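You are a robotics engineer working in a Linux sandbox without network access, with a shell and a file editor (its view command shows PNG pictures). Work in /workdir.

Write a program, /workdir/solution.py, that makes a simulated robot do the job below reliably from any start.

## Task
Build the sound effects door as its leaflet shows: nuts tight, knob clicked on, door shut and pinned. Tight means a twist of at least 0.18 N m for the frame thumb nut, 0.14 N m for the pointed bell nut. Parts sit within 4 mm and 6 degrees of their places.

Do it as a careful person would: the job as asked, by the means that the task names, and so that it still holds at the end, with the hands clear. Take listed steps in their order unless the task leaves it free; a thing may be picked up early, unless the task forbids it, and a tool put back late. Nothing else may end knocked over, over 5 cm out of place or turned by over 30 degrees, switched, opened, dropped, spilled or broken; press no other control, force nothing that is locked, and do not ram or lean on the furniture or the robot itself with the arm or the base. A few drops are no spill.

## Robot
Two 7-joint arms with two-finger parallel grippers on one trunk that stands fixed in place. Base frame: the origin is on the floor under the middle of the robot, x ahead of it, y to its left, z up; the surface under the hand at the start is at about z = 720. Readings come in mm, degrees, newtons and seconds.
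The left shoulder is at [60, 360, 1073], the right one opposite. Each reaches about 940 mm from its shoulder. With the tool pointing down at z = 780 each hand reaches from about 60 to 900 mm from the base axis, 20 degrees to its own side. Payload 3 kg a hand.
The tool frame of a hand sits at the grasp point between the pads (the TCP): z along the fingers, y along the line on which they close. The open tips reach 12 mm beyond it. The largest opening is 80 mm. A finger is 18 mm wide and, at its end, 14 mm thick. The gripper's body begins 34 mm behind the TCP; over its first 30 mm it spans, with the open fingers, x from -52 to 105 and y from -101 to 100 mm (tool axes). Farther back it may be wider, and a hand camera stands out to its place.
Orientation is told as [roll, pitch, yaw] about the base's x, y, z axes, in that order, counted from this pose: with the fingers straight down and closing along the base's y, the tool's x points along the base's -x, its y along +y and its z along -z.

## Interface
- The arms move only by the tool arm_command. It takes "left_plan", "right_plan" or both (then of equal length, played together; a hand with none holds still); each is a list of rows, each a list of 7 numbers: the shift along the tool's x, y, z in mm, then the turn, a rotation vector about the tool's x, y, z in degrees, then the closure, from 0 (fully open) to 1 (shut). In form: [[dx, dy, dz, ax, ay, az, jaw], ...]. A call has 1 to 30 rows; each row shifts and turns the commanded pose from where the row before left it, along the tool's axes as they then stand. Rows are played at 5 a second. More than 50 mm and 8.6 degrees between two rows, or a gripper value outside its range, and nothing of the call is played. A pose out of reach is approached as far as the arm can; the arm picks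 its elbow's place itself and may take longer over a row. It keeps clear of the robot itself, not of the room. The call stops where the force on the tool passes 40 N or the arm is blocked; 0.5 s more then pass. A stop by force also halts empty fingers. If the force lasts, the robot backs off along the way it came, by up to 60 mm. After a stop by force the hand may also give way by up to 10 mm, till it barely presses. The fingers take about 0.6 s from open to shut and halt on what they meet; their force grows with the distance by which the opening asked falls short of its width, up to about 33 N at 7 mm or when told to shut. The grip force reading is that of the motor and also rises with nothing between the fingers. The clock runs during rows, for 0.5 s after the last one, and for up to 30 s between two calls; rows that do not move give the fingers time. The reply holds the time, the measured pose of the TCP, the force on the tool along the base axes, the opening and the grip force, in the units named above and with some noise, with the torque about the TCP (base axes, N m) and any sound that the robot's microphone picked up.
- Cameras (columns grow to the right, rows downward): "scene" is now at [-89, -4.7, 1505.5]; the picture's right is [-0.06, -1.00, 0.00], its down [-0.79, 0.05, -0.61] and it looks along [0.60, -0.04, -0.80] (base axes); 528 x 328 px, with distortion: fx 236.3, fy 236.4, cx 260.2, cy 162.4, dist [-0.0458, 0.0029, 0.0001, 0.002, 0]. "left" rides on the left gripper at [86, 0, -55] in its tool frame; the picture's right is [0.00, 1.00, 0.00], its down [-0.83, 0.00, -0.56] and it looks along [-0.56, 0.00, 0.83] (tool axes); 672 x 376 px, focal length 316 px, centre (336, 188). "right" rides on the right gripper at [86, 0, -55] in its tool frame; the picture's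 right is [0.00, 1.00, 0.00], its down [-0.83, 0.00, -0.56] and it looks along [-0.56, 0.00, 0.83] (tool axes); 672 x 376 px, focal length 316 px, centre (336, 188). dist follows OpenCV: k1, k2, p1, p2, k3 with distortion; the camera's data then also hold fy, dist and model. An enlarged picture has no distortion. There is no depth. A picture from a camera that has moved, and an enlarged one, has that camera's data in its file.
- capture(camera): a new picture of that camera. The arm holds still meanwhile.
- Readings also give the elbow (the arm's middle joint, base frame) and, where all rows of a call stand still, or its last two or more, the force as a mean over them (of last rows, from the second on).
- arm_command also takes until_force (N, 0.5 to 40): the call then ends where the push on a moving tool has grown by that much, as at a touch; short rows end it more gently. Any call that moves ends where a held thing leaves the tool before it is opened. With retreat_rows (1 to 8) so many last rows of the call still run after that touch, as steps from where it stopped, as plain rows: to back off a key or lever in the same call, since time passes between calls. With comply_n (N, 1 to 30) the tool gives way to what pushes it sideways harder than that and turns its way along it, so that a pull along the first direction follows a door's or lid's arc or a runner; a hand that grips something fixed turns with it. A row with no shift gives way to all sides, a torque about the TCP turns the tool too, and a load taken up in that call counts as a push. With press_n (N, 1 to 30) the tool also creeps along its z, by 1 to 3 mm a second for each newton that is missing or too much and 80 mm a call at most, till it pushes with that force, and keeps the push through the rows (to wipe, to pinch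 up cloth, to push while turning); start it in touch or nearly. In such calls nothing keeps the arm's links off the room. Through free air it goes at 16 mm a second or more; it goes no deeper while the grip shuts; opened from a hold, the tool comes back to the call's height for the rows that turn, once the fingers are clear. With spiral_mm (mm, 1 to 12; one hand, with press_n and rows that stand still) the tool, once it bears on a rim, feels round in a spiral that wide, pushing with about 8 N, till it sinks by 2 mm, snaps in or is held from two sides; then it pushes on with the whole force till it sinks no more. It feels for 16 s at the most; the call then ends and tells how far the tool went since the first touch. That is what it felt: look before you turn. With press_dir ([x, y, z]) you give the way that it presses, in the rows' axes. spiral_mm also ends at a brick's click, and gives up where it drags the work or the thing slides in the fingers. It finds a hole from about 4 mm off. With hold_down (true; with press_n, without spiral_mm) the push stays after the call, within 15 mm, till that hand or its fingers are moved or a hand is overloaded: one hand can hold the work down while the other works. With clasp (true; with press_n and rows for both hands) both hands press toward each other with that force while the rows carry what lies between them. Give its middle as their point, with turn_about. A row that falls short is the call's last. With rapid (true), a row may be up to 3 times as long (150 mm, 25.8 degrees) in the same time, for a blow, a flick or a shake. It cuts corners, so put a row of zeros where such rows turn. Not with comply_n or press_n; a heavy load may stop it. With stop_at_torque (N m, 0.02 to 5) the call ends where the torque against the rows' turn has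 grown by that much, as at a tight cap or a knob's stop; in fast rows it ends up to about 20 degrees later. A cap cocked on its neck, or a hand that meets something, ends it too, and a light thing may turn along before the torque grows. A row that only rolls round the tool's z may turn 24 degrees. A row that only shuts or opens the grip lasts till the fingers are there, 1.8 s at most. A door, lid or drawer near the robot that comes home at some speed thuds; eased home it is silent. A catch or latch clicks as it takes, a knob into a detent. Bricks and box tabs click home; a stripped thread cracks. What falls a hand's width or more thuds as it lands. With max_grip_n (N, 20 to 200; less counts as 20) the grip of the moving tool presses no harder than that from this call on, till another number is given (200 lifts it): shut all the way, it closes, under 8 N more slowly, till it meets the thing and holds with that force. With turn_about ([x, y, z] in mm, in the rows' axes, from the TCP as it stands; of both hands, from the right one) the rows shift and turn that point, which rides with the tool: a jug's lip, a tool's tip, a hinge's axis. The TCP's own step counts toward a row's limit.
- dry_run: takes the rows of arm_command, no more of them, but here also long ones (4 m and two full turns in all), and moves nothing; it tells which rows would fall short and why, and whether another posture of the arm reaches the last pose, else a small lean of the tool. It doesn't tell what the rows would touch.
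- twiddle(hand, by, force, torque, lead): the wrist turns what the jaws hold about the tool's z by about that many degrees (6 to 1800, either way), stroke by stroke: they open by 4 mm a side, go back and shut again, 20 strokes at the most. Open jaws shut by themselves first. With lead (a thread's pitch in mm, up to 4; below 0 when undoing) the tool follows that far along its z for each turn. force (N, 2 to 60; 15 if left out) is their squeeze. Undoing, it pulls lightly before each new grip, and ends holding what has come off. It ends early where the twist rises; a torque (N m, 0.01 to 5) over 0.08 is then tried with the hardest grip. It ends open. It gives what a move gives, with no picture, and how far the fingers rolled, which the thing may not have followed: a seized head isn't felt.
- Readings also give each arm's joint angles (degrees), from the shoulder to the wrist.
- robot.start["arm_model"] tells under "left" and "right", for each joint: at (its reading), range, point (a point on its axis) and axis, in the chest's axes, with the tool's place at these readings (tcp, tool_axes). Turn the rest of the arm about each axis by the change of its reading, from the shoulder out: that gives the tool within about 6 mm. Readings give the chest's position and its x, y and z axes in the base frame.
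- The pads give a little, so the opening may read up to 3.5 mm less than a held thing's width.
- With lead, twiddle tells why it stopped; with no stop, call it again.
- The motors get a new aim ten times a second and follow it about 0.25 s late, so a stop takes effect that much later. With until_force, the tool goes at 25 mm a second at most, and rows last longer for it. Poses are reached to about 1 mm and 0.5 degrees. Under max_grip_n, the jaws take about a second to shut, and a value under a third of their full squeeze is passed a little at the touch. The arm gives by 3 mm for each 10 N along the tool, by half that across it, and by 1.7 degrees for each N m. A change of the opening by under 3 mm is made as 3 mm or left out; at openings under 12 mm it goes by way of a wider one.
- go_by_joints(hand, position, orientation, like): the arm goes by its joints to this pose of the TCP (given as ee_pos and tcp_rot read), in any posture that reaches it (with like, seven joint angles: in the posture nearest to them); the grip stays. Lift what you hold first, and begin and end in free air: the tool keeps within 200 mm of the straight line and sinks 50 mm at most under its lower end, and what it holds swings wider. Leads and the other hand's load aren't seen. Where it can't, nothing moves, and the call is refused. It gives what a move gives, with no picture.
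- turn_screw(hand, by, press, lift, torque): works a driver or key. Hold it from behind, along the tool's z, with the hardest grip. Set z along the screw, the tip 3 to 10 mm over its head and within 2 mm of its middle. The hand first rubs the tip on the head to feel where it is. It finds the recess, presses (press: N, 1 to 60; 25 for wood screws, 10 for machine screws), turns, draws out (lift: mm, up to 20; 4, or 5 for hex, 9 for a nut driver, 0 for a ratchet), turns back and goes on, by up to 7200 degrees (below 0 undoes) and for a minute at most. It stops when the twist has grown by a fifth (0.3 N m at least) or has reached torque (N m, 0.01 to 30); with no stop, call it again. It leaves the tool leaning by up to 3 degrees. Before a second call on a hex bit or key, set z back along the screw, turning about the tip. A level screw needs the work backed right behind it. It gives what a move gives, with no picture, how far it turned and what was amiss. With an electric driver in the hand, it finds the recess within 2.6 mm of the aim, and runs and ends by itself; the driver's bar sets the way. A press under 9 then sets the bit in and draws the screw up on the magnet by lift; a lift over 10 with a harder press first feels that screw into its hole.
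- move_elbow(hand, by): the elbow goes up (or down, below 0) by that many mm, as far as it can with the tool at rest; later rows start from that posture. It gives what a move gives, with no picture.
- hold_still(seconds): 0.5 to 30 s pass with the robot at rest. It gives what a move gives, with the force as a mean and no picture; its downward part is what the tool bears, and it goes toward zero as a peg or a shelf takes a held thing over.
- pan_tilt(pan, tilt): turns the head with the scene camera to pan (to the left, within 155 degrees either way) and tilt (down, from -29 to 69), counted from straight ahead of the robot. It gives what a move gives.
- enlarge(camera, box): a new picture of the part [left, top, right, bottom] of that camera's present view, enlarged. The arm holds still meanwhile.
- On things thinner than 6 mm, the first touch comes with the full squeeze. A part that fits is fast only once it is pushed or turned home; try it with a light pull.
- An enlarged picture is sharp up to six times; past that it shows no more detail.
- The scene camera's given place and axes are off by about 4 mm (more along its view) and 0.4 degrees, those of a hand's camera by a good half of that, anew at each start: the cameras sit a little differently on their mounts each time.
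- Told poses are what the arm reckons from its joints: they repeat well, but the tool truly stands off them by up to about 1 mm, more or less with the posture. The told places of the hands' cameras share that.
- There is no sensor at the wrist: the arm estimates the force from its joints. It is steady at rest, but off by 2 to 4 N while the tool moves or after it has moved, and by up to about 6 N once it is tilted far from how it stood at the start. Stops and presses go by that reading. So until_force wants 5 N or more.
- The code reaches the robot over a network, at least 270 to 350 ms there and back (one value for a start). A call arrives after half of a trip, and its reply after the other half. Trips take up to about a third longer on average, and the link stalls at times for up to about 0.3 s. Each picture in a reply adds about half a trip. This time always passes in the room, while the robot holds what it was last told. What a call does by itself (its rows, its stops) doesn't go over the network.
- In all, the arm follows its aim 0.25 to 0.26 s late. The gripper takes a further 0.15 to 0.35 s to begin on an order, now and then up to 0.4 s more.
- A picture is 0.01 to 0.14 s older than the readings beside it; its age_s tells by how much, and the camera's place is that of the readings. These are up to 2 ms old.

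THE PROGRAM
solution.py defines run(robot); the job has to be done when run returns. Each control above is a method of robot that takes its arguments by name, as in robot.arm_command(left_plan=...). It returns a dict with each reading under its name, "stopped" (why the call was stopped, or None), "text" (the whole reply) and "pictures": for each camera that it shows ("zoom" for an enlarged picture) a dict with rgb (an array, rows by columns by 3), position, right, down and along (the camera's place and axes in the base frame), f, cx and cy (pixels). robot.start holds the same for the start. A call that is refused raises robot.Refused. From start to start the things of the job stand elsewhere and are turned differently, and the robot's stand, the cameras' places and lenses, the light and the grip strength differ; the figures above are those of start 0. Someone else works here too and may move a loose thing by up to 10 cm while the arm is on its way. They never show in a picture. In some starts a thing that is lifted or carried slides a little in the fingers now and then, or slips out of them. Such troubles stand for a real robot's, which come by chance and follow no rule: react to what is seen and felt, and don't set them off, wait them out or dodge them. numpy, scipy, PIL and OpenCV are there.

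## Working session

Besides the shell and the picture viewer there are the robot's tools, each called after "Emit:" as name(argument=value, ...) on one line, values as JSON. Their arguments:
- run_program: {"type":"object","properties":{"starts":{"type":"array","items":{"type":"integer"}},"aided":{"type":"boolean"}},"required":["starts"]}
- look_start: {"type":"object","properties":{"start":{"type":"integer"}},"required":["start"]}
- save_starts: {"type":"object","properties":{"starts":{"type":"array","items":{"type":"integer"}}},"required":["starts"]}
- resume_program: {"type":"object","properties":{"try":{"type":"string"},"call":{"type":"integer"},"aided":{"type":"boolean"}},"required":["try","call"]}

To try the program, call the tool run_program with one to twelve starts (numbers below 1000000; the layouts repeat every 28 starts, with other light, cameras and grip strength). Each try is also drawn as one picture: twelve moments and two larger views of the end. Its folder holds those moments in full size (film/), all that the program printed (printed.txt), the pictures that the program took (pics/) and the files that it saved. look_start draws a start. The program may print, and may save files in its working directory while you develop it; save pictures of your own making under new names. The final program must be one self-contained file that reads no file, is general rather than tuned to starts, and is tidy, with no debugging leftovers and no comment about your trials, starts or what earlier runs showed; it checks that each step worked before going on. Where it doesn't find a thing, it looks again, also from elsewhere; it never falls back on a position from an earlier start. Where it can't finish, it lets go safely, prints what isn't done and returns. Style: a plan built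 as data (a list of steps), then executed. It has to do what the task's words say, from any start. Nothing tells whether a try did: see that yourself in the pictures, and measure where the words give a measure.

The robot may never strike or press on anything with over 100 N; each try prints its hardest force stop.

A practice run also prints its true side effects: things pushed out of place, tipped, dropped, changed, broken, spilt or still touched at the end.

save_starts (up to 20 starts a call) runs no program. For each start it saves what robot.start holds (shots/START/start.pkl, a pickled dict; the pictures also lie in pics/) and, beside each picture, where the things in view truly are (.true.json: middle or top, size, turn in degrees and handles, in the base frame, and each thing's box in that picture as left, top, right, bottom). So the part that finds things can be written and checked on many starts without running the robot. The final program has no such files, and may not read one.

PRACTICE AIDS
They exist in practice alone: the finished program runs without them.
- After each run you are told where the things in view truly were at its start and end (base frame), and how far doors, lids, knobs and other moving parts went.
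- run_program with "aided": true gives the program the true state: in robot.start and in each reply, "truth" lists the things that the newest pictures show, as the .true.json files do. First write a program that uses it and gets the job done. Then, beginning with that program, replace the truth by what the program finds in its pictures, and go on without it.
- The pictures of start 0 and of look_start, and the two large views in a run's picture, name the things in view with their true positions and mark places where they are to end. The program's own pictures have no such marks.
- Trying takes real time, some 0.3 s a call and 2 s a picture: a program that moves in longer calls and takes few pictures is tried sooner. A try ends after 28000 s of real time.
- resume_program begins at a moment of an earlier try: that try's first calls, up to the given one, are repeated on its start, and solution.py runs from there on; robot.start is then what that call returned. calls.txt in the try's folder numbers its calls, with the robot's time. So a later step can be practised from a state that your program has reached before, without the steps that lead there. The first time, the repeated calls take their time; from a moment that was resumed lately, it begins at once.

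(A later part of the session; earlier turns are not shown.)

```bash
cd /workdir; ls; wc -l src/*; cat build.sh; cat src/00_head* src/10_geometry* src/20_shapes* src/30_parts*
```

```text
__pycache__
build.sh
dev
dev.pkl
log.txt
mont.py
pics
pk.py
runs
shots
solution.py
src
src_bak_a
src_bak_b
start0
truthtab.py
v
    16 src/00_head.py
    73 src/10_geometry.py
   151 src/20_shapes.py
   166 src/30_parts.py
    74 src/40_picture.py
   125 src/45_fit.py
   194 src/47_find.py
   190 src/50_kinematics.py
    93 src/55_grips.py
   214 src/60_arm.py
   139 src/70_cell.py
   305 src/75_choice.py
   166 src/77_survey.py
   257 src/80_skills.py
    90 src/85_actions.py
    66 src/90_plan.py
    67 src/95_run.py
  2386 total
#!/bin/bash
cd /workdir; cat src/*.py > solution.py
if [ "$1" == "dev" ]; then shift; cat dev/harness.py "$@" >> solution.py; fi
python3 -m py_compile solution.py; python3 -m pyflakes solution.py 2>/dev/null | grep -v "redefinition\|imported but" | head
"""Builds the sound effects door as its leaflet shows.

Lengths are in mm and angles in degrees; poses are 4x4 matrices in the base frame.
Seen from the front of the finished door, a part's x points right, y back and z up.
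"""
import contextlib
import functools
import itertools
from dataclasses import dataclass

import cv2
import numpy as np
from scipy.sparse.csgraph import dijkstra
from scipy.spatial import cKDTree
from scipy.spatial.transform import Rotation


# ---------------------------------------------------------------- geometry

X, Y, Z = np.eye(3)
TABLE_Z = 720.0
TOOL_DOWN = np.diag([-1.0, 1.0, -1.0, 1.0])


def unit(v):
    v = np.asarray(v, float)
    return v / np.maximum(np.linalg.norm(v, axis=-1, keepdims=True), 1e-12)


def dot(a, b):
    return np.einsum("...i,...i->...", a, b)


def frame(rotation=np.eye(3), position=(0, 0, 0)):
    pose = np.eye(4)
    pose[:3, :3], pose[:3, 3] = rotation, position
    return pose


def shift(*xyz):
    return frame(position=xyz[0] if len(xyz) == 1 else xyz)


def turn(axis, degrees):
    return frame(Rotation.from_rotvec(unit(axis) * degrees, degrees=True).as_matrix())


def inv(pose):
    return frame(pose[:3, :3].T, -pose[:3, :3].T @ pose[:3, 3])


def apply(pose, points):
    return np.asarray(points, float) @ pose[:3, :3].T + pose[:3, 3]


def twist(pose):
    """A pose as its shift and its rotation vector."""
    return np.r_[pose[:3, 3], Rotation.from_matrix(pose[:3, :3]).as_rotvec(degrees=True)]


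def from_twist(six):
    return frame(Rotation.from_rotvec(six[3:], degrees=True).as_matrix(), six[:3])


def gap(a, b):
    """The distance and the angle between two poses."""
    step = twist(inv(a) @ b)
    return np.linalg.norm(step[:3]), np.linalg.norm(step[3:])


def angle_between(a, b):
    return np.degrees(np.arccos(np.clip(dot(unit(a), unit(b)), -1, 1)))


def align(a, b):
    """The smallest turn that takes direction a to direction b."""
    axis = np.cross(a, b)
    if np.linalg.norm(axis) < 1e-9:
        axis = np.cross(a, X if abs(unit(a)[0]) < 0.9 else Y)
    return turn(axis, angle_between(a, b))


def heading(degrees):
    return np.array([np.cos(np.radians(degrees)), np.sin(np.radians(degrees)), 0.0])


def azimuth(v):
    return np.degrees(np.arctan2(v[1], v[0]))


# ---------------------------------------------------------------- shapes


class Shape:
    """A rigid thing made of boxes, turned bodies and flat outlines.

    An edge sample holds its point, its tangent, the normals of the two faces that
    meet there, the radius by which it is rounded and whether it shows as a crease.
    A solid holds its pose, its half size and whether it is round about its z.
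    """

    PITCH = 0.8

    def __init__(self):
        self.edges = np.zeros((0, 14))
        self.cones = []
        self.solids = []

    def _add(self, points, tangents, normal1, normal2, rounding, crease):
        columns = [points, tangents, normal1, normal2, [rounding, crease]]
        rows = [np.broadcast_to(c, (len(points), np.shape(c)[-1])) for c in columns]
        self.edges = np.vstack([self.edges, np.hstack(rows)])

    def line(self, a, b, normal1, normal2, rounding=0.0, crease=1.0):
        length = np.linalg.norm(b - a)
        if length > 2.0:
            along = np.arange(0.8, length - 0.7, self.PITCH)[:, None]
            self._add(a + along * unit(b - a), unit(b - a), normal1, normal2, rounding, crease)
        return self

    def box(self, low, high, rounding=0.0, at=np.eye(4), edges=True):
        low, high = np.array(low, float), np.array(high, float)
        pose, half = at @ shift((low + high) / 2), (high - low) / 2
        self.solids.append((pose, half, False))
        axes, inner = pose[:3, :3].T, half - rounding
        for i, s, t in itertools.product(range(3 if edges else 0), (-1, 1), (-1, 1)):
            j, k = (i + 1) % 3, (i + 2) % 3
            middle = pose[:3, 3] + s * inner[j] * axes[j] + t * inner[k] * axes[k]
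            self.line(middle - inner[i] * axes[i], middle + inner[i] * axes[i],
                      s * axes[j], t * axes[k], rounding, 0.4 if rounding else 1.0)
        return self

    def outline(self, low, high):
        """A flat rectangle that faces up or to the front."""
        low, high = np.array(low, float), np.array(high, float)
        normal = Z if low[2] == high[2] else -Y
        across = (high - low) * X
        corners = [low, low + across, high, high - across]
        for a, b in zip(corners, corners[1:] + corners[:1]):
            self.line(a, b, normal, normal)
        return self

    def ring(self, radius, height, normal1=(0, 1), normal2=(0, 1), at=np.eye(4), crease=1.0):
        """A circle round the z of at; the normals are given as (outward, upward)."""
        angles = np.linspace(0, 2 * np.pi, int(2 * np.pi * radius / self.PITCH) + 6, endpoint=False)
        out = np.c_[np.cos(angles), np.sin(angles), 0 * angles] @ at[:3, :3].T
        axis = at[:3, 2]
        self._add(at[:3, 3] + radius * out + height * axis, np.cross(axis, out),
                  normal1[0] * out + normal1[1] * axis, normal2[0] * out + normal2[1] * axis, 0.0, crease)
        return self

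    def lathe(self, profile, at=np.eye(4)):
        """A turned body; its profile of (radius, height) runs from the bottom up."""
        profile = np.array(profile, float)
        steps = np.diff(profile, axis=0)
        normals = [(0, -1), *unit(np.c_[steps[:, 1], -steps[:, 0]]), (0, 1)]
        for (radius, height), below, above in zip(profile, normals, normals[1:]):
            self.ring(radius, height, below, above, at, float(angle_between(below, above) > 55))
        for a, b, normal in zip(profile, profile[1:], normals[1:]):
            if b[1] - a[1] > 0.4:
                self.cones.append((at, a, b, normal))
                radius = (a[0] + b[0]) / 2
                half = np.array([radius, radius, (b[1] - a[1]) / 2])
                self.solids.append((at @ shift(0, 0, (a[1] + b[1]) / 2), half, True))
        return self

    def contour(self, eye):
        """Points, tangents, outward directions and weights of the edges that face the eye."""
        point, tangent, normal1, normal2 = (self.edges[:, i:i + 3] for i in (0, 3, 6, 9))
        sight = unit(eye - point)
        facing1, facing2 = dot(normal1, sight), dot(normal2, sight)
        crease = (facing1 > 0) & (facing2 > 0)
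        across = unit(np.cross(tangent, sight))
        across *= np.where(dot(across, normal1 + normal2) < 0, -1, 1)[:, None]
        point = point + self.edges[:, 12:13] * np.where(crease[:, None], unit(normal1 + normal2), across)
        weight = np.where(crease, self.edges[:, 13], 1.0) * (np.maximum(facing1, facing2) > 0.05)
        weight = weight * (np.abs(dot(tangent, sight)) < 0.97)
        found = [np.c_[point, tangent, weight][weight > 0]]
        for at, a, b, normal in self.cones:
            local = apply(inv(at), eye)
            cosine = (normal @ a - normal[1] * local[2]) / max(normal[0] * np.hypot(*local[:2]), 1e-9)
            length = np.linalg.norm(b - a)
            if abs(cosine) < 0.97 and length > 1.5:
                along = np.arange(0.5, length - 0.4, self.PITCH)[:, None] / length
                for side in (-1, 1):
                    out = heading(azimuth(local) + side * np.degrees(np.arccos(cosine)))
                    ends = apply(at, [a[0] * out + a[1] * Z, b[0] * out + b[1] * Z])
                    run = ends[1] - ends[0]
                    found.append(np.c_[ends[0] + along * run, along * 0 + unit(run), along * 0 + 1])
        found = np.vstack(found)
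        return found[:, :3], found[:, 3:6], found[:, 6]

    def placed(self, pose):
        return [(pose @ at, half, is_round) for at, half, is_round in self.solids]


def skin(solids, spacing=5.0):
    """Points all over the surfaces of some solids."""
    found = [np.zeros((0, 3))]
    for pose, half, is_round in solids:
        ticks = [np.linspace(-h, h, int(2 * h / spacing) + 2) for h in half]
        grid = np.stack(np.meshgrid(*ticks), axis=-1).reshape(-1, 3)
        grid = grid[np.any(np.abs(grid) >= half - 1e-6, axis=1)]
        if is_round:
            grid[:, :2] = unit(grid[:, :2]) * np.abs(grid[:, :2]).max(axis=1, keepdims=True)
        found.append(apply(pose, grid))
    return np.vstack(found)


def distance_to(local, half, is_round):
    """The distance of points, given in a solid's own axes, from that solid (below 0 inside)."""
    over = np.abs(local) - half
    if is_round:
        over = np.stack([np.hypot(local[..., 0], local[..., 1]) - half[0], over[..., 2]], axis=-1)
    return np.linalg.norm(np.maximum(over, 0), axis=-1) + np.minimum(over.max(axis=-1), 0)


def hidden(points, eye, solids, grown=-0.45):
    """Which points a solid hides from the eye."""
    blocked = np.zeros(len(points), bool)
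    rays = points - eye
    lengths = np.linalg.norm(rays, axis=1)
    for pose, half, is_round in solids:
        half = np.maximum(half + grown, 0.05)
        to_solid = pose[:3, 3] - eye
        near = np.flatnonzero(to_solid @ to_solid - (rays @ to_solid / lengths) ** 2 < half @ half)
        if not len(near):
            continue
        origin, ray = apply(inv(pose), eye), rays[near] @ pose[:3, :3] + 1e-9
        first, second = (-half - origin) / ray, (half - origin) / ray
        enter, leave = np.minimum(first, second), np.maximum(first, second)
        if is_round:
            a, b = dot(ray[:, :2], ray[:, :2]), ray[:, :2] @ origin[:2]
            square = b * b - a * (origin[:2] @ origin[:2] - half[0] ** 2)
            root = np.sqrt(np.maximum(square, 0))
            enter[:, :2], leave[:, :2] = ((-b - root) / a)[:, None], ((-b + root) / a)[:, None]
        enter, leave = enter.max(axis=1), leave.min(axis=1)
        blocked[near] |= (enter < leave) & (enter > 0) & (enter < 1)
    return blocked


# ---------------------------------------------------------------- the kit

SOCKET_X, SOCKET_Y = 70.0, 16.1
PLINTH_HEIGHT, POST_HEIGHT, TENON_LENGTH, STUD_TOP = 40.0, 165.2, 32.0, 195.2
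PINTLE = np.array([6.0, -22.5, 23.8])
KNUCKLE = np.array([-63.3, -14.55, 20.15])
HINGE_SPACING = 94.35
LATCH_EYE = np.array([-4.0, -27.9, 96.15])
HASP_EYE = np.array([66.35, -19.95, 101.5])
SPINDLE = shift(30.8, -7.85, 58.15) @ turn(X, 90)
DOOR_BACK = 13.85
DOOR_HEIGHT, LINTEL_HEIGHT, PILLAR_TOP, BELL_STUD_TOP = 157.0, 17.8, 39.3, 53.0
PIN_SHANK, PIN_LENGTH = 26.1, 42.0
DOME_SEAT, DOME_HEIGHT = 23.0, 18.4
LEAFLET_PAGE = shift(0, -94.2, 0) @ turn(X, -28.8)


def plinth_shape():
    shape = Shape().box((-115, -62.5, -38), (115, 62.5, 0), 1.4).outline((-45.1, -52.05, 0.5), (45.1, -21.9, 0.5))
    for x in (-SOCKET_X, SOCKET_X):
        shape.outline((x - 10, SOCKET_Y - 10, 0), (x + 10, SOCKET_Y + 10, 0))
    return shape


def post_shape():
    shape = Shape().box((-14, -14, 0), (14, 14, POST_HEIGHT), 1.0)
    shape.box((-9.9, -9.9, -TENON_LENGTH), (9.9, 9.9, 1), 1.0)
    return shape.lathe([(2.9, POST_HEIGHT), (2.9, STUD_TOP - 1.5), (1.7, STUD_TOP)])


def hinge_post_shape():
    shape = post_shape()
    for low, tip in ((0, 20.2), (HINGE_SPACING, 15.2)):
        at = shift(PINTLE + low * Z)
        shape.box((-13, 7.15, -17), (6.9, 8.5, -0.9), at=at).box((-5.8, -4.9, -6.75), (5.8, 8.5, 0), 0.5, at)
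        shape.lathe([(2.5, 0), (2.5, tip - 2), (1.3, tip)], at)
    return shape


def latch_post_shape():
    shape = post_shape().box((-23.1, -0.8, 3.8), (-13, 7, 161.4), 0.7).box((-13, -15, 74.3), (6.8, -14, 96.1))
    at = shift(LATCH_EYE)
    return shape.lathe([(7.75, -8.1), (7.75, 0)], at).ring(4.7, 0, at=at)


def door_shape():
    shape = Shape().box((-52.6, -6, 0), (52.6, 6, DOOR_HEIGHT), 0.7)
    for low in (0, HINGE_SPACING):
        at = shift(KNUCKLE + low * Z)
        shape.lathe([(6.2, 0), (6.2, 11)], at).ring(3.4, 11, at=at).box((13.3, 6.55, 0.8), (44.1, 9, 11.6), at=at)
    at = shift(HASP_EYE)
    shape.lathe([(7.8, -7), (7.8, 0)], at).ring(4.6, 0, at=at).box((26.7, -8, 92), (52, -5, 103.5))
    return shape.lathe([(11, -2.8), (11, 0)], SPINDLE).lathe([(2.75, 0), (2.75, 8.3), (1.75, 9.3)], SPINDLE)


def lintel_shape():
    shape = Shape().box((-98, -14, 0), (98, 14, LINTEL_HEIGHT))
    for x in (-SOCKET_X, SOCKET_X):
        shape.ring(3.8, LINTEL_HEIGHT, at=shift(x, 0, 0))
    shape.lathe([(6.8, LINTEL_HEIGHT), (6.8, PILLAR_TOP - 1), (5.8, PILLAR_TOP)])
    return shape.lathe([(3, PILLAR_TOP), (3, BELL_STUD_TOP - 1.5), (2, BELL_STUD_TOP)]).ring(2, BELL_STUD_TOP)


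def dome_shape():
    shape = Shape().lathe([(25, 0), (25, 9.2), (21.1, 14.8), (11.9, 18.4)]).ring(25, 9.2, (1, 0), (0.8, 0.6))
    return shape.ring(11.9, 18.4).ring(3.1, 18.4, crease=2.0)


def rest_shape():
    shape = Shape().box((-40, -30, 0), (40, 30, 7.2), 0.7)
    return shape.box((-40, -16.6, 7), (40, -6.85, 23.6), 0.7).box((-40, 6.85, 7), (40, 16.6, 23.6), 0.7)


def leaflet_shape():
    shape = Shape().box((-210, 0, 0), (210, 2, 300), at=LEAFLET_PAGE).box((65, -0.1, 12), (190, 0, 81), at=LEAFLET_PAGE)
    return shape.box((-200, 0, 0), (200, 2, 262), at=shift(0, 94, 0) @ turn(X, 10), edges=False)


SHAPES = {
    "plinth": plinth_shape(),
    "hinge post": hinge_post_shape(),
    "latch post": latch_post_shape(),
    "door": door_shape(),
    "lintel": lintel_shape(),
    "thumb nut": Shape().lathe([(7.7, 0), (7.7, 4.2)]).lathe([(12.9, 4.2), (12.9, 15)]).ring(3.05, 15),
    "bell nut": Shape().lathe([(10.75, 0), (10.75, 14.2), (6.7, 20.4), (0.9, 23.5)]),
    "dome": dome_shape(),
    "knob": Shape().lathe([(7.9, 0), (7.9, 12)]).lathe([(10, 12), (13.45, 13.7), (13.45, 22.5), (12.9, 23.8),
                                                        (8.2, 26.5)]),
    "pin": Shape().lathe([(1.4, 0), (2.8, 4), (2.8, PIN_SHANK)]).lathe([(6.7, PIN_SHANK), (6.7, 40.5),
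                                                                        (5.4, PIN_LENGTH)]),
    "door rest": rest_shape(),
    "pin block": Shape().box((-18, -18, 0), (18, 18, 30), 1.0).outline((-3.3, -3.3, 30), (3.3, 3.3, 30)),
    "leaflet": leaflet_shape(),
}
ROUND = ("thumb nut", "bell nut", "dome", "knob", "pin")


def resting(kind, up, raised=0.0):
    """A part's pose over the spot of the table on which it rests with this direction up."""
    turned = align(up, Z)
    points = apply(turned, skin(SHAPES[kind].solids, 2.0))
    low, high = points.min(axis=0), points.max(axis=0)
    return shift(-(low[0] + high[0]) / 2, -(low[1] + high[1]) / 2, raised - low[2]) @ turned


def on_table(x, y, yaw):
    return shift(x, y, TABLE_Z) @ turn(Z, yaw)


LAID_OUT = {kind: np.eye(4) for kind in SHAPES} | {
    "plinth": shift(0, 0, PLINTH_HEIGHT), "door": shift(0, 0, 8), "pin": resting("pin", Y),
    "hinge post": resting("hinge post", -Y), "latch post": resting("latch post", -Y)}


class Thing:
    """A part of the kit, or something that stands beside it."""

    def __init__(self, name, kind):
        self.name, self.kind, self.shape = name, kind, SHAPES[kind]
        self.skin = skin(self.shape.solids, 10.0 if kind == "leaflet" else 4.0)
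        spins = 12 if kind in ROUND else {"lintel": 2, "pin block": 4}.get(kind, 1)
        self.symmetries = np.array([turn(Z, 360 * i / spins) for i in range(spins)])
        self.pose, self.rest = None, LAID_OUT[kind]
        self.fitted_by, self.last_seen, self.handy, self.tight = None, None, False, False

    def lose(self):
        self.last_seen, self.pose, self.fitted_by, self.handy = self.pose[:3, 3], None, None, False

    def spot(self):
        """The spot of the table on which it rests."""
        ground = self.pose @ inv(self.rest)
        return on_table(*ground[:2, 3], azimuth(ground[:3, 0]))

    def spin(self, symmetry):
        """Counts its axes anew; it stays as it is."""
        self.pose, self.rest = self.pose @ symmetry, self.rest @ symmetry

    def yaws(self, rest, step):
        """The turns about the vertical that make a difference to it as it rests."""
        return np.arange(0, 360 / len(self.symmetries) if abs(rest[2, 2]) > 0.99 else 360, 90 if self.stands_round(rest) else step)

    def stands_round(self, rest):
        return self.kind in ROUND and abs(rest[2, 2]) > 0.99

    def stencil(self, rest):
        """Points within its painted body and points round it at which the table shows, as it rests on a spot."""
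        if self.kind == "leaflet":
            inside = [(x, 0, z) for x in range(-200, 201, 40) for z in range(8, 190, 30) if x < 50 or z > 90]
            around = [(x, 0, z) for x in (-222, 222) for z in range(20, 150, 30)] + [(x, 0, -12) for x in range(-200, 201, 30)]
            return apply(LEAFLET_PAGE, inside), apply(LEAFLET_PAGE, around)
        body = [(at, np.maximum(half - 1.5, 0.1), is_round) for at, half, is_round in self.shape.solids if half[0] > 5]
        inside = np.random.default_rng(0).permutation(apply(rest, skin(body, 3.0)))[:60]
        outward = np.array([heading(side) for side in range(0, 360, 15)])
        outline = apply(rest, self.skin) * (1, 1, 0)
        rim = outline[np.argmax(outline @ outward.T, axis=0)] + 8 * outward
        lengths = np.r_[0, np.cumsum(np.linalg.norm(np.roll(rim, -1, axis=0) - rim, axis=1))]
        around = [np.interp(np.linspace(0, lengths[-1], 25)[:-1], lengths, [*axis, axis[0]]) for axis in rim.T]
        return inside, np.transpose(around)

    def solids(self):
        return self.shape.placed(self.pose)

    def points(self):
        return apply(self.pose, self.skin)
```

```bash
cd /workdir; cat src/40_picture* src/45_fit* src/47_find*
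```

```text
# ---------------------------------------------------------------- pictures

OVERVIEW_FOCUS = 1000.0


def told_pose(data):
    axes = Rotation.from_matrix(np.array([data["right"], data["down"], data["along"]]).T)
    return frame(axes.as_matrix(), data["position"])


def stitched(tiles):
    """The data of one picture that is pieced together from overlapping enlargements, each with its own exposure."""
    whole, centre = np.zeros((900, 1500, 3), np.float32), np.array([750, 570])
    for tile in tiles:
        scale = OVERVIEW_FOCUS / tile["f"]
        warp = np.c_[np.eye(2) * scale, centre - 0.5 - np.array([tile["cx"] - 0.5, tile["cy"] - 0.5]) * scale]
        piece = cv2.warpAffine(tile["rgb"], warp, (1500, 900), flags=cv2.INTER_CUBIC) + np.float32(0.1)
        inside = cv2.warpAffine(np.ones(tile["rgb"].shape[:2], np.uint8), warp, (1500, 900))
        inside = cv2.erode(inside, np.ones((7, 7))) > 0
        shared = inside & (whole[..., 1] > 0)
        gain = np.median(whole[shared] / np.maximum(piece[shared], 1)) if shared.any() else 1
        whole[inside & ~shared] = piece[inside & ~shared] * gain
    return {"rgb": np.clip(whole, 0, 255), "f": OVERVIEW_FOCUS, "cx": centre[0], "cy": centre[1]}


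class Picture:
    """A picture without distortion.

    Its camera sits at lens on a carrier (a tool, or the head) that stood at stance;
    blockers are the solids of the robot at that moment.
    """

    def __init__(self, data, camera, stance, lens, blockers):
        self.camera, self.stance, self.lens, self.blockers = camera, stance, lens, blockers
        self.rgb, self.eye = data["rgb"], stance @ lens
        self.f, self.centre = data["f"], np.array([data["cx"], data["cy"]]) - 0.5
        self.size = np.array(self.rgb.shape[1::-1])
        self._smooth = {}

    def project(self, points):
        return self.pixels(apply(inv(self.eye), points))

    def pixels(self, local):
        return local[..., :2] / np.maximum(local[..., 2:], 1.0) * self.f + self.centre

    def shows(self, pixels, border=0):
        return np.all((pixels >= border) & (pixels <= self.size - 1 - border), axis=-1)

    def smooth(self, sigma):
        if sigma not in self._smooth:
            lifted = np.sqrt(self.rgb.astype(np.float32) + 12) * 22
            self._smooth[sigma] = cv2.GaussianBlur(lifted, (0, 0), sigma)
        return self._smooth[sigma]

    def edges_near(self, pixels, normals, reach):
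        """Offsets and strengths of the strongest colour steps along each normal."""
        step = max(0.5, reach / 16)
        image = self.smooth(0.7 if step < 1 else 1.4)
        offsets = np.arange(-reach - 2 * step, reach + 2.1 * step, step)
        tangents = normals[:, ::-1] * (1, -1)
        profile = 0
        for slide in (-1.5, 0, 1.5):
            at = (pixels + slide * tangents)[:, None] + offsets[None, :, None] * normals[:, None]
            profile = profile + cv2.remap(image, at.astype(np.float32), None, cv2.INTER_CUBIC,
                                          borderMode=cv2.BORDER_REPLICATE) / 3
        slope = np.linalg.norm(profile[:, 2:] - profile[:, :-2], axis=2) / (2 * min(step, 1.0))
        before, middle, after = slope[:, :-2], slope[:, 1:-1], slope[:, 2:]
        strength = np.where((middle >= before) & (middle > after), middle, 0)
        between = 0.5 * (after - before) / np.maximum(2 * middle - before - after, 1e-6)
        best = np.argsort(-strength, axis=1)[:, :4]
        found = offsets[2:-2] + step * np.clip(between, -0.5, 0.5)
        return np.take_along_axis(found, best, 1), np.take_along_axis(strength, best, 1)


# ---------------------------------------------------------------- fitting shapes to pictures


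class Unknown:
    """A pose to be refined, with the spread (mm, degrees, own axes) of its first guess."""

    def __init__(self, pose, spread):
        self.guess, self.pose = pose, pose
        self.stiffness = np.diag(1 / np.square(np.maximum(spread, 1e-3)))
        self.error = np.array(spread, float)


def chain_pose(chain):
    """The product of a list of poses and unknown poses."""
    pose = np.eye(4)
    for link in chain:
        pose = pose @ getattr(link, "pose", link)
    return pose


def chain_slopes(chain, points, directions):
    """How far each unknown's twist moves the points along the directions."""
    pose = np.eye(4)
    for link in chain:
        pose = pose @ getattr(link, "pose", link)
        if isinstance(link, Unknown):
            arm, along = apply(inv(pose), points), directions @ pose[:3, :3]
            yield link, np.c_[along, np.radians(np.cross(arm, along))]


class Match:
    """The visible edges of one shape in one picture, and the colour steps found near them."""

    def __init__(self, picture, eye_chain, shape, chain, solids, reach_mm):
        self.picture, self.eye_chain, self.chain = picture, eye_chain, chain
        eye, pose = chain_pose(eye_chain), chain_pose(chain)
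        points, tangents, weights = shape.contour(apply(inv(pose), eye[:3, 3]))
        local = apply(inv(eye) @ pose, points)
        keep = np.flatnonzero((local[:, 2] > 20) & picture.shows(picture.pixels(local), 5))
        self.mm = np.median(local[keep, 2]) / picture.f if len(keep) else 1.0
        stride = max(1, int(3 * self.mm / Shape.PITCH), len(keep) // 700)
        keep = keep[::stride]
        keep = keep[~hidden(apply(pose, points[keep]), eye[:3, 3], solids)]
        self.points, self.weights = points[keep], weights[keep]
        if len(keep):
            self.origins = picture.pixels(local[keep])
            ahead = picture.pixels(apply(inv(eye) @ pose, self.points + 0.1 * tangents[keep]))
            self.normals = unit(ahead - self.origins)[:, ::-1] * (1, -1)
            self.reach = float(np.clip(reach_mm / self.mm, 2.5, 48))
            self.offsets, strengths = picture.edges_near(self.origins, self.normals, self.reach)
            self.trust = strengths ** 2 / (strengths ** 2 + 25) * (strengths > 2.5)
            self.trust *= np.sqrt(strengths / np.maximum(strengths[:, :1], 1e-6))

    def misses(self):
        """How far (pixels) each found step lies from where its edge is now expected."""
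        local = apply(inv(chain_pose(self.eye_chain)) @ chain_pose(self.chain), self.points)
        moved = dot(self.picture.pixels(local) - self.origins, self.normals)
        return self.offsets - moved[:, None], local

    def equations(self, narrowing):
        misses, local = self.misses()
        width = max(self.reach * narrowing, 0.8, 0.12 / self.mm)
        fits = self.trust / (1 + (misses / width) ** 2) ** 2
        pick = np.argmax(fits, axis=1)[:, None]
        miss, weight = np.take_along_axis(misses, pick, 1)[:, 0], np.take_along_axis(fits, pick, 1)[:, 0]
        eye, pose = chain_pose(self.eye_chain), chain_pose(self.chain)
        per_mm = np.c_[self.normals, -dot(self.normals, local[:, :2]) / local[:, 2]] * self.picture.f / local[:, 2:]
        points, directions = apply(pose, self.points), per_mm @ eye[:3, :3].T
        slopes = [*chain_slopes(self.chain, points, directions),
                  *chain_slopes(self.eye_chain, points, -directions)]
        noise = 0.4 + 0.15 / self.mm
        return slopes, miss, weight * self.weights * min(1.0, 150 / len(miss)) / noise ** 2

    def biases(self):
        """The errors (pixels) that all samples share: small shifts of the outline, and its swelling."""
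        outward = self.origins - self.origins.mean(axis=0)
        swell = dot(outward, self.normals) / max(np.sqrt(dot(outward, outward).mean()), 1.0)
        return np.c_[0.08 * self.normals, 0.25 * swell] / self.mm

    def agreement(self):
        """The weight of the edges that were found where expected, and of all edges."""
        close = np.abs(self.misses()[0]) < max(1.0, 0.35 / self.mm)
        return self.weights @ np.any(close & (self.trust > 0.3), axis=1), self.weights.sum()


def fit(views, items, blockers=(), reaches=(5, 2.5, 1.2, 0.8)):
    """Refines all unknown poses so that the shapes' edges lie on the pictures' edges.

    views holds (picture, chain of its camera, solids that hide things in it alone, own items),
    items holds (shape, chain). Returns for each item the share of its edges that were found.
    """
    chains = [v[1] for v in views] + [c for v in views for _, c in v[3]] + [c for _, c in items]
    unknowns = list({id(u): u for chain in chains for u in chain if isinstance(u, Unknown)}.values())
    column = {id(u): slice(6 * i, 6 * i + 6) for i, u in enumerate(unknowns)}
    for reach in reaches:
        solids = list(blockers) + [s for shape, chain in items for s in shape.placed(chain_pose(chain))]
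        matches = [(i, Match(picture, eye_chain, shape, chain, solids + extra, reach))
                   for picture, eye_chain, extra, own in views
                   for i, (shape, chain) in enumerate(list(items) + list(own))]
        matches = [(i, match) for i, match in matches if len(match.points)]
        for narrowing in (0.8, 0.5, 0.35, 0.25, 0.2, 0.2):
            normal, pull = np.zeros((6 * len(unknowns),) * 2), np.zeros(6 * len(unknowns))
            for u in unknowns:
                normal[column[id(u)], column[id(u)]] = u.stiffness
                pull[column[id(u)]] = -u.stiffness @ twist(inv(u.guess) @ u.pose)
            for _, match in matches:
                slopes, miss, weight = match.equations(narrowing)
                rows = np.zeros((len(miss), len(pull)))
                for u, slope in slopes:
                    rows[:, column[id(u)]] += slope
                biases = match.biases()
                shared = biases.T * weight
                weighted = rows.T * weight - (shared @ rows).T @ np.linalg.solve(np.eye(3) + shared @ biases, shared)
                normal += weighted @ rows
                pull += weighted @ miss
            step = np.linalg.solve(normal, pull)
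            for u in unknowns:
                u.pose = u.pose @ from_twist(step[column[id(u)]])
    errors = np.sqrt(np.diag(np.linalg.inv(normal)))
    for u in unknowns:
        u.error = errors[column[id(u)]]
    totals = [sum((np.array(m.agreement()) for j, m in matches if j == i), np.zeros(2)) for i in range(len(items))]
    return [found / max(expected, 10.0) for found, expected in totals]



# ---------------------------------------------------------------- finding things by colour and outline

ANY = (-999, 999)
TEAK, BEECH = (ANY, (0, 59), (0.2, 9)), (ANY, (55, 86), (0.22, 9))
PAINTS = {  # ranges of lightness, hue and saturation, all counted from the table's own colour
    "table": ((-0.7, 0.3), ANY, (-1, 0.045)),
    "plain": ((-0.8, 9), ANY, (-1, 0.22)),
    "leaflet": ((0.1, 9), ANY, (0.03, 0.2)),
    "plinth": TEAK, "door rest": TEAK, "pin block": TEAK,
    "hinge post": BEECH, "latch post": BEECH, "lintel": BEECH,
    "door": ((-9, -0.2), (68, 175), (0.18, 9)),
    "bell nut": (ANY, (68, 90), (0.5, 9)),
    "pin": (ANY, (-15, 25), (0.4, 9)),
    "thumb nut": ((-9, -0.4), ANY, (-1, 0.2)),
    "knob": ((-0.15, 9), (0, 110), (0.045, 0.32)),
    "dome": ((-0.8, 9), (0, 110), (0.03, 0.2)),
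}


def ground(middle, radius, spacing):
    """Points of the table's plane within a circle."""
    ticks = np.arange(-radius, radius + 1, spacing)
    x, y = (axis.ravel() for axis in np.meshgrid(ticks, ticks))
    return np.c_[x + middle[0], y + middle[1], 0 * x + TABLE_Z][np.hypot(x, y) <= radius]


class Search:
    """Looks for things that rest on the table in one picture, whose middle shows mostly the table."""

    def __init__(self, picture):
        self.picture, self.maps = picture, {}
        self.middle = picture.eye[:3, 3] + picture.eye[:3, 2] * (TABLE_Z - picture.eye[2, 3]) / picture.eye[2, 2]
        bare = ground(self.middle, 220, 6)
        logs = np.log(cv2.GaussianBlur(picture.rgb.astype(np.float32), (0, 0), 1.2) + 6)
        tints = np.dstack([logs.mean(axis=2), logs[..., 0] - logs[..., 1], logs[..., 1] - logs[..., 2]])
        bare = bare[~hidden(bare, picture.eye[:3, 3], picture.blockers)]
        samples = np.array([self.read(tint, bare, np.nan) for tint in tints.transpose(2, 0, 1)]).T
        samples = np.vstack([samples[np.isfinite(samples[:, 0])], [[4.8, 0.03, 0.05]] * 20])
        for _ in range(2):
            off_colour = np.hypot(*(samples - np.median(samples, axis=0)).T[1:])
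            samples = samples[np.argsort(off_colour)[:len(samples) * 2 // 3]]
        light, red, yellow = (tints - np.median(samples, axis=0)).transpose(2, 0, 1)
        self.measures = light, np.degrees(np.arctan2(yellow, red)), np.hypot(red, yellow)

    def read(self, image, points, beyond):
        """The image's values where the points show."""
        return self.lookup(image, apply(inv(self.picture.eye), points), beyond)

    def lookup(self, image, local, beyond):
        pixels = np.where(local[..., 2:] > 20, self.picture.pixels(local), -1).astype(np.float32)
        rows = np.resize(pixels, (pixels.size // 2048 + 1, 1024, 2))
        values = cv2.remap(image.astype(np.float32, copy=False), rows, None, cv2.INTER_NEAREST, borderValue=beyond)
        return values.ravel()[:pixels.size // 2].reshape(pixels.shape[:-1])

    def painted(self, kind):
        """For each pixel, from 0 to 1, how well it matches the paint of this kind of thing."""
        if kind not in self.maps:
            margins = [np.minimum(measure - low, high - measure) / softness
                       for measure, (low, high), softness in zip(self.measures, PAINTS[kind], (0.2, 6, 0.03))]
            self.maps[kind] = np.clip(np.min(margins, axis=0) + 0.5, 0, 1).astype(np.float32)
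        return self.maps[kind]

    def edge_distances(self):
        """For each of eight directions, how far every pixel is from an edge that runs about that way."""
        slopes = [cv2.Sobel(self.picture.smooth(1.0), cv2.CV_32F, *order) for order in ((1, 0), (0, 1))]
        strongest = np.hypot(*slopes).argmax(axis=2)[..., None]
        across, down = (np.take_along_axis(slope, strongest, 2)[..., 0] for slope in slopes)
        edges, bins = cv2.Canny(np.int16(across), np.int16(down), 16, 34, L2gradient=True) > 0, np.arctan2(down, across) * 8 / np.pi
        return [cv2.distanceTransform(np.uint8(~(edges & (np.abs((bins - k + 4) % 8 - 4) < 0.9))), cv2.DIST_L2, 3)
                for k in range(8)]

    def colour_scores(self, stencil, kind, places, yaw):
        """How well a thing at each place would cover its paint, with the bare table round it."""
        to_eye, paint = inv(self.picture.eye), self.painted(kind)
        local = np.float32(apply(to_eye, places))[:, None]
        inside, around = (local + np.float32(points @ (to_eye @ turn(Z, yaw))[:3, :3].T) for points in stencil)
        return (self.lookup(paint, inside, 0.4).mean(axis=1)
                + 0.3 * self.lookup(self.painted("table") - paint, around, 0).mean(axis=1))

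    def outline_scores(self, shape, pose, moves, tolerance, solids):
        """How near to the picture's edges the shape's edges would lie after each move."""
        eye = self.picture.eye
        points, tangents, _ = shape.contour(apply(inv(pose), eye[:3, 3]))
        few = slice(None, None, len(points) // 160 + 1)
        points, ahead = apply(pose, points[few]), apply(pose, points[few] + tangents[few])
        seen = ~hidden(points, eye[:3, 3], shape.placed(pose) + solids)
        points, run = points[seen], self.picture.project(ahead[seen]) - self.picture.project(points[seen])
        bins = np.rint(np.arctan2(run[:, 0], -run[:, 1]) * 8 / np.pi) % 8
        local, reach = np.float32(apply(inv(eye), points + moves[:, None])), tolerance * self.picture.f
        misses = [self.lookup(self.edge_distances[k], local[:, bins == k], np.nan) * local[:, bins == k, 2] / reach
                  for k in range(8)]
        return np.nan_to_num(np.maximum(1 - np.hstack(misses), 0), nan=0.4).sum(axis=1) / max(len(points), 30)

    def guesses(self, thing, rest, area, solids):
        """The likeliest spots of a thing, first by its paint and then by its outline, and how coarse they are."""
        stencil, eye = thing.stencil(rest), self.picture.eye[:3, 3]
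        size = np.linalg.norm(stencil[1], axis=1).max()
        spacing = float(np.clip(size / 9, 3, 14))
        yaws, places = thing.yaws(rest, 4 if size > 200 else 6 if size > 60 else 10), area(spacing)
        centres = places + stencil[0][:, 2].mean() * Z
        to_paint = self.read(cv2.distanceTransform(np.uint8(self.painted(thing.kind) < 0.7), cv2.DIST_L2, 3), centres, 0)
        near = to_paint * np.linalg.norm(centres - eye, axis=1) / self.picture.f < size / 2
        near &= self.picture.shows(self.picture.project(centres))
        places = places[near][~hidden(centres[near], eye, solids + self.picture.blockers)]
        scores, spots = np.array([self.colour_scores(stencil, thing.kind, places, yaw) for yaw in yaws]), []
        least, moves = max(0.45, scores.max(initial=0) - 0.35), ground((0, 0), 3.5 * spacing, spacing / 2) - TABLE_Z * Z
        for _ in range(14):
            if scores.max(initial=0) <= least:
                break
            place = places[scores.max(axis=0).argmax()]
            close = np.linalg.norm(places - place, axis=1) < 3.2 * spacing
            by_yaw, cases = scores[:, close].max(axis=1), []
            for yaw in yaws[by_yaw > by_yaw.max() - 0.25]:
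                both = (self.colour_scores(stencil, thing.kind, place + moves, yaw) / 2 + self.outline_scores(
                    thing.shape, on_table(*place[:2], yaw) @ rest, moves, spacing * 0.8, solids))
                cases.append((both.max(), on_table(*(place + moves[both.argmax()])[:2], yaw)))
            spots += sorted(cases, key=lambda case: -case[0])[:3]
            scores[:, close] = 0
        return [spot for _, spot in sorted(spots, key=lambda case: -case[0])[:7]], spacing

    def judge(self, thing, rest, spot, spacing, solids):
        """The pose that a guess refines to, and from 0 to 1 how well the picture bears it out."""
        chain = [Unknown(spot, (spacing, spacing, 1, 0.1, 0.1, 8)), rest]
        view = (self.picture, [self.picture.eye], self.picture.blockers, [])
        share, = fit([view], [(thing.shape, chain)], solids, np.maximum(np.multiply((0.6, 0.3, 0.15, 0), spacing), 1.2))
        inside = apply(chain[0].pose, thing.stencil(rest)[0])
        paint = self.read(self.painted(thing.kind), inside, np.nan)
        paint = paint[np.isfinite(paint) & ~hidden(inside, self.picture.eye[:3, 3], solids + self.picture.blockers)]
        return share * min(1.0, 0.25 + paint.sum() / max(len(paint), len(inside) / 3)), chain_pose(chain)

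    def find(self, thing, rests, middle, radius, others, table):
        """The score, pose and rest for each place within a circle at which the thing seems to be, the best first.

        What lies right against the leaflet counts for less: it may be one of the leaflet's drawings.
        """
        solids, found = [solid for other in others for solid in other.solids()], [(0.0, None, None)]
        taken, printed = (cKDTree(np.vstack([other.points()[:, :2] for other in some] + [[0, 0]]))
                          for some in (others, [other for other in others if other.kind == "leaflet"]))

        def area(spacing):
            places = ground(middle, radius, spacing)
            places = places[table.margin(places) > -30]
            return places[taken.query(places[:, :2], distance_upper_bound=9)[0] > 8]

        for rest in rests:
            spots, spacing = self.guesses(thing, rest, area, solids)
            for spot in spots:
                score, pose = self.judge(thing, rest, spot, spacing, solids)
                points = apply(pose, thing.skin[::3])
                if not any(overlaps(points, solid) for solid in solids):
                    found.append((score * (0.75 if printed.query(points[:, :2])[0].min() < 12 else 1), pose, rest))
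        return sorted(found, key=lambda case: -case[0])


def overlaps(points, solid):
    pose, half, is_round = solid
    return distance_to(apply(inv(pose), points), half, is_round).min() < -3


class Table:
    """How far the table reaches, and what stands on it that is no part of the job."""

    CELL, CORNER, CELLS = 4.0, np.array([100.0, -1100.0]), (350, 550)

    def __init__(self, search):
        self.clutter = np.zeros((0, 3))
        x, y = np.indices(self.CELLS) * self.CELL + self.CORNER[:, None, None]
        self.grid = np.dstack([x, y, 0 * x + TABLE_Z])
        grey = cv2.morphologyEx(np.uint8(search.read(search.painted("table"), self.grid, 0) > 0.5),
                                cv2.MORPH_OPEN, np.ones((4, 4)))
        _, labels, stats, _ = cv2.connectedComponentsWithStats(grey, connectivity=4)
        largest = np.uint8(labels == 1 + np.argmax(stats[1:, cv2.CC_STAT_AREA], keepdims=True))
        top = cv2.fillConvexPoly(0 * grey, cv2.convexHull(cv2.findNonZero(largest)), 1)
        self.margins = self.CELL * (cv2.distanceTransform(top, cv2.DIST_L2, 3) - cv2.distanceTransform(1 - top, cv2.DIST_L2, 3))

    def margin(self, points):
        """How far inside the table's edge the points lie."""
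        cells = np.clip(np.rint((points[..., :2] - self.CORNER) / self.CELL), 0, np.subtract(self.CELLS, 1)).astype(int)
        return self.margins[cells[..., 0], cells[..., 1]]

    def note_clutter(self, search, solids):
        """Whatever is coloured or dark beside the known solids counts as a heap, the wider the higher."""
        picture = search.picture
        taken = (search.read(search.painted("plain"), self.grid, 1) < 0.5) & (self.margins > 25)
        taken[taken] = ~hidden(self.grid[taken], picture.eye[:3, 3], solids + picture.blockers, 12)
        taken = cv2.morphologyEx(np.uint8(taken), cv2.MORPH_CLOSE, np.ones((4, 4)))
        heights = 8 + 1.5 * self.CELL * cv2.distanceTransform(taken, cv2.DIST_L2, 3)
        self.clutter = (self.grid + np.minimum(heights, 60)[..., None] * Z)[taken > 0][::2]

    def clear_round(self, points):
        self.clutter = self.clutter[cKDTree(points[:, :2]).query(self.clutter[:, :2])[0] > 20]
```

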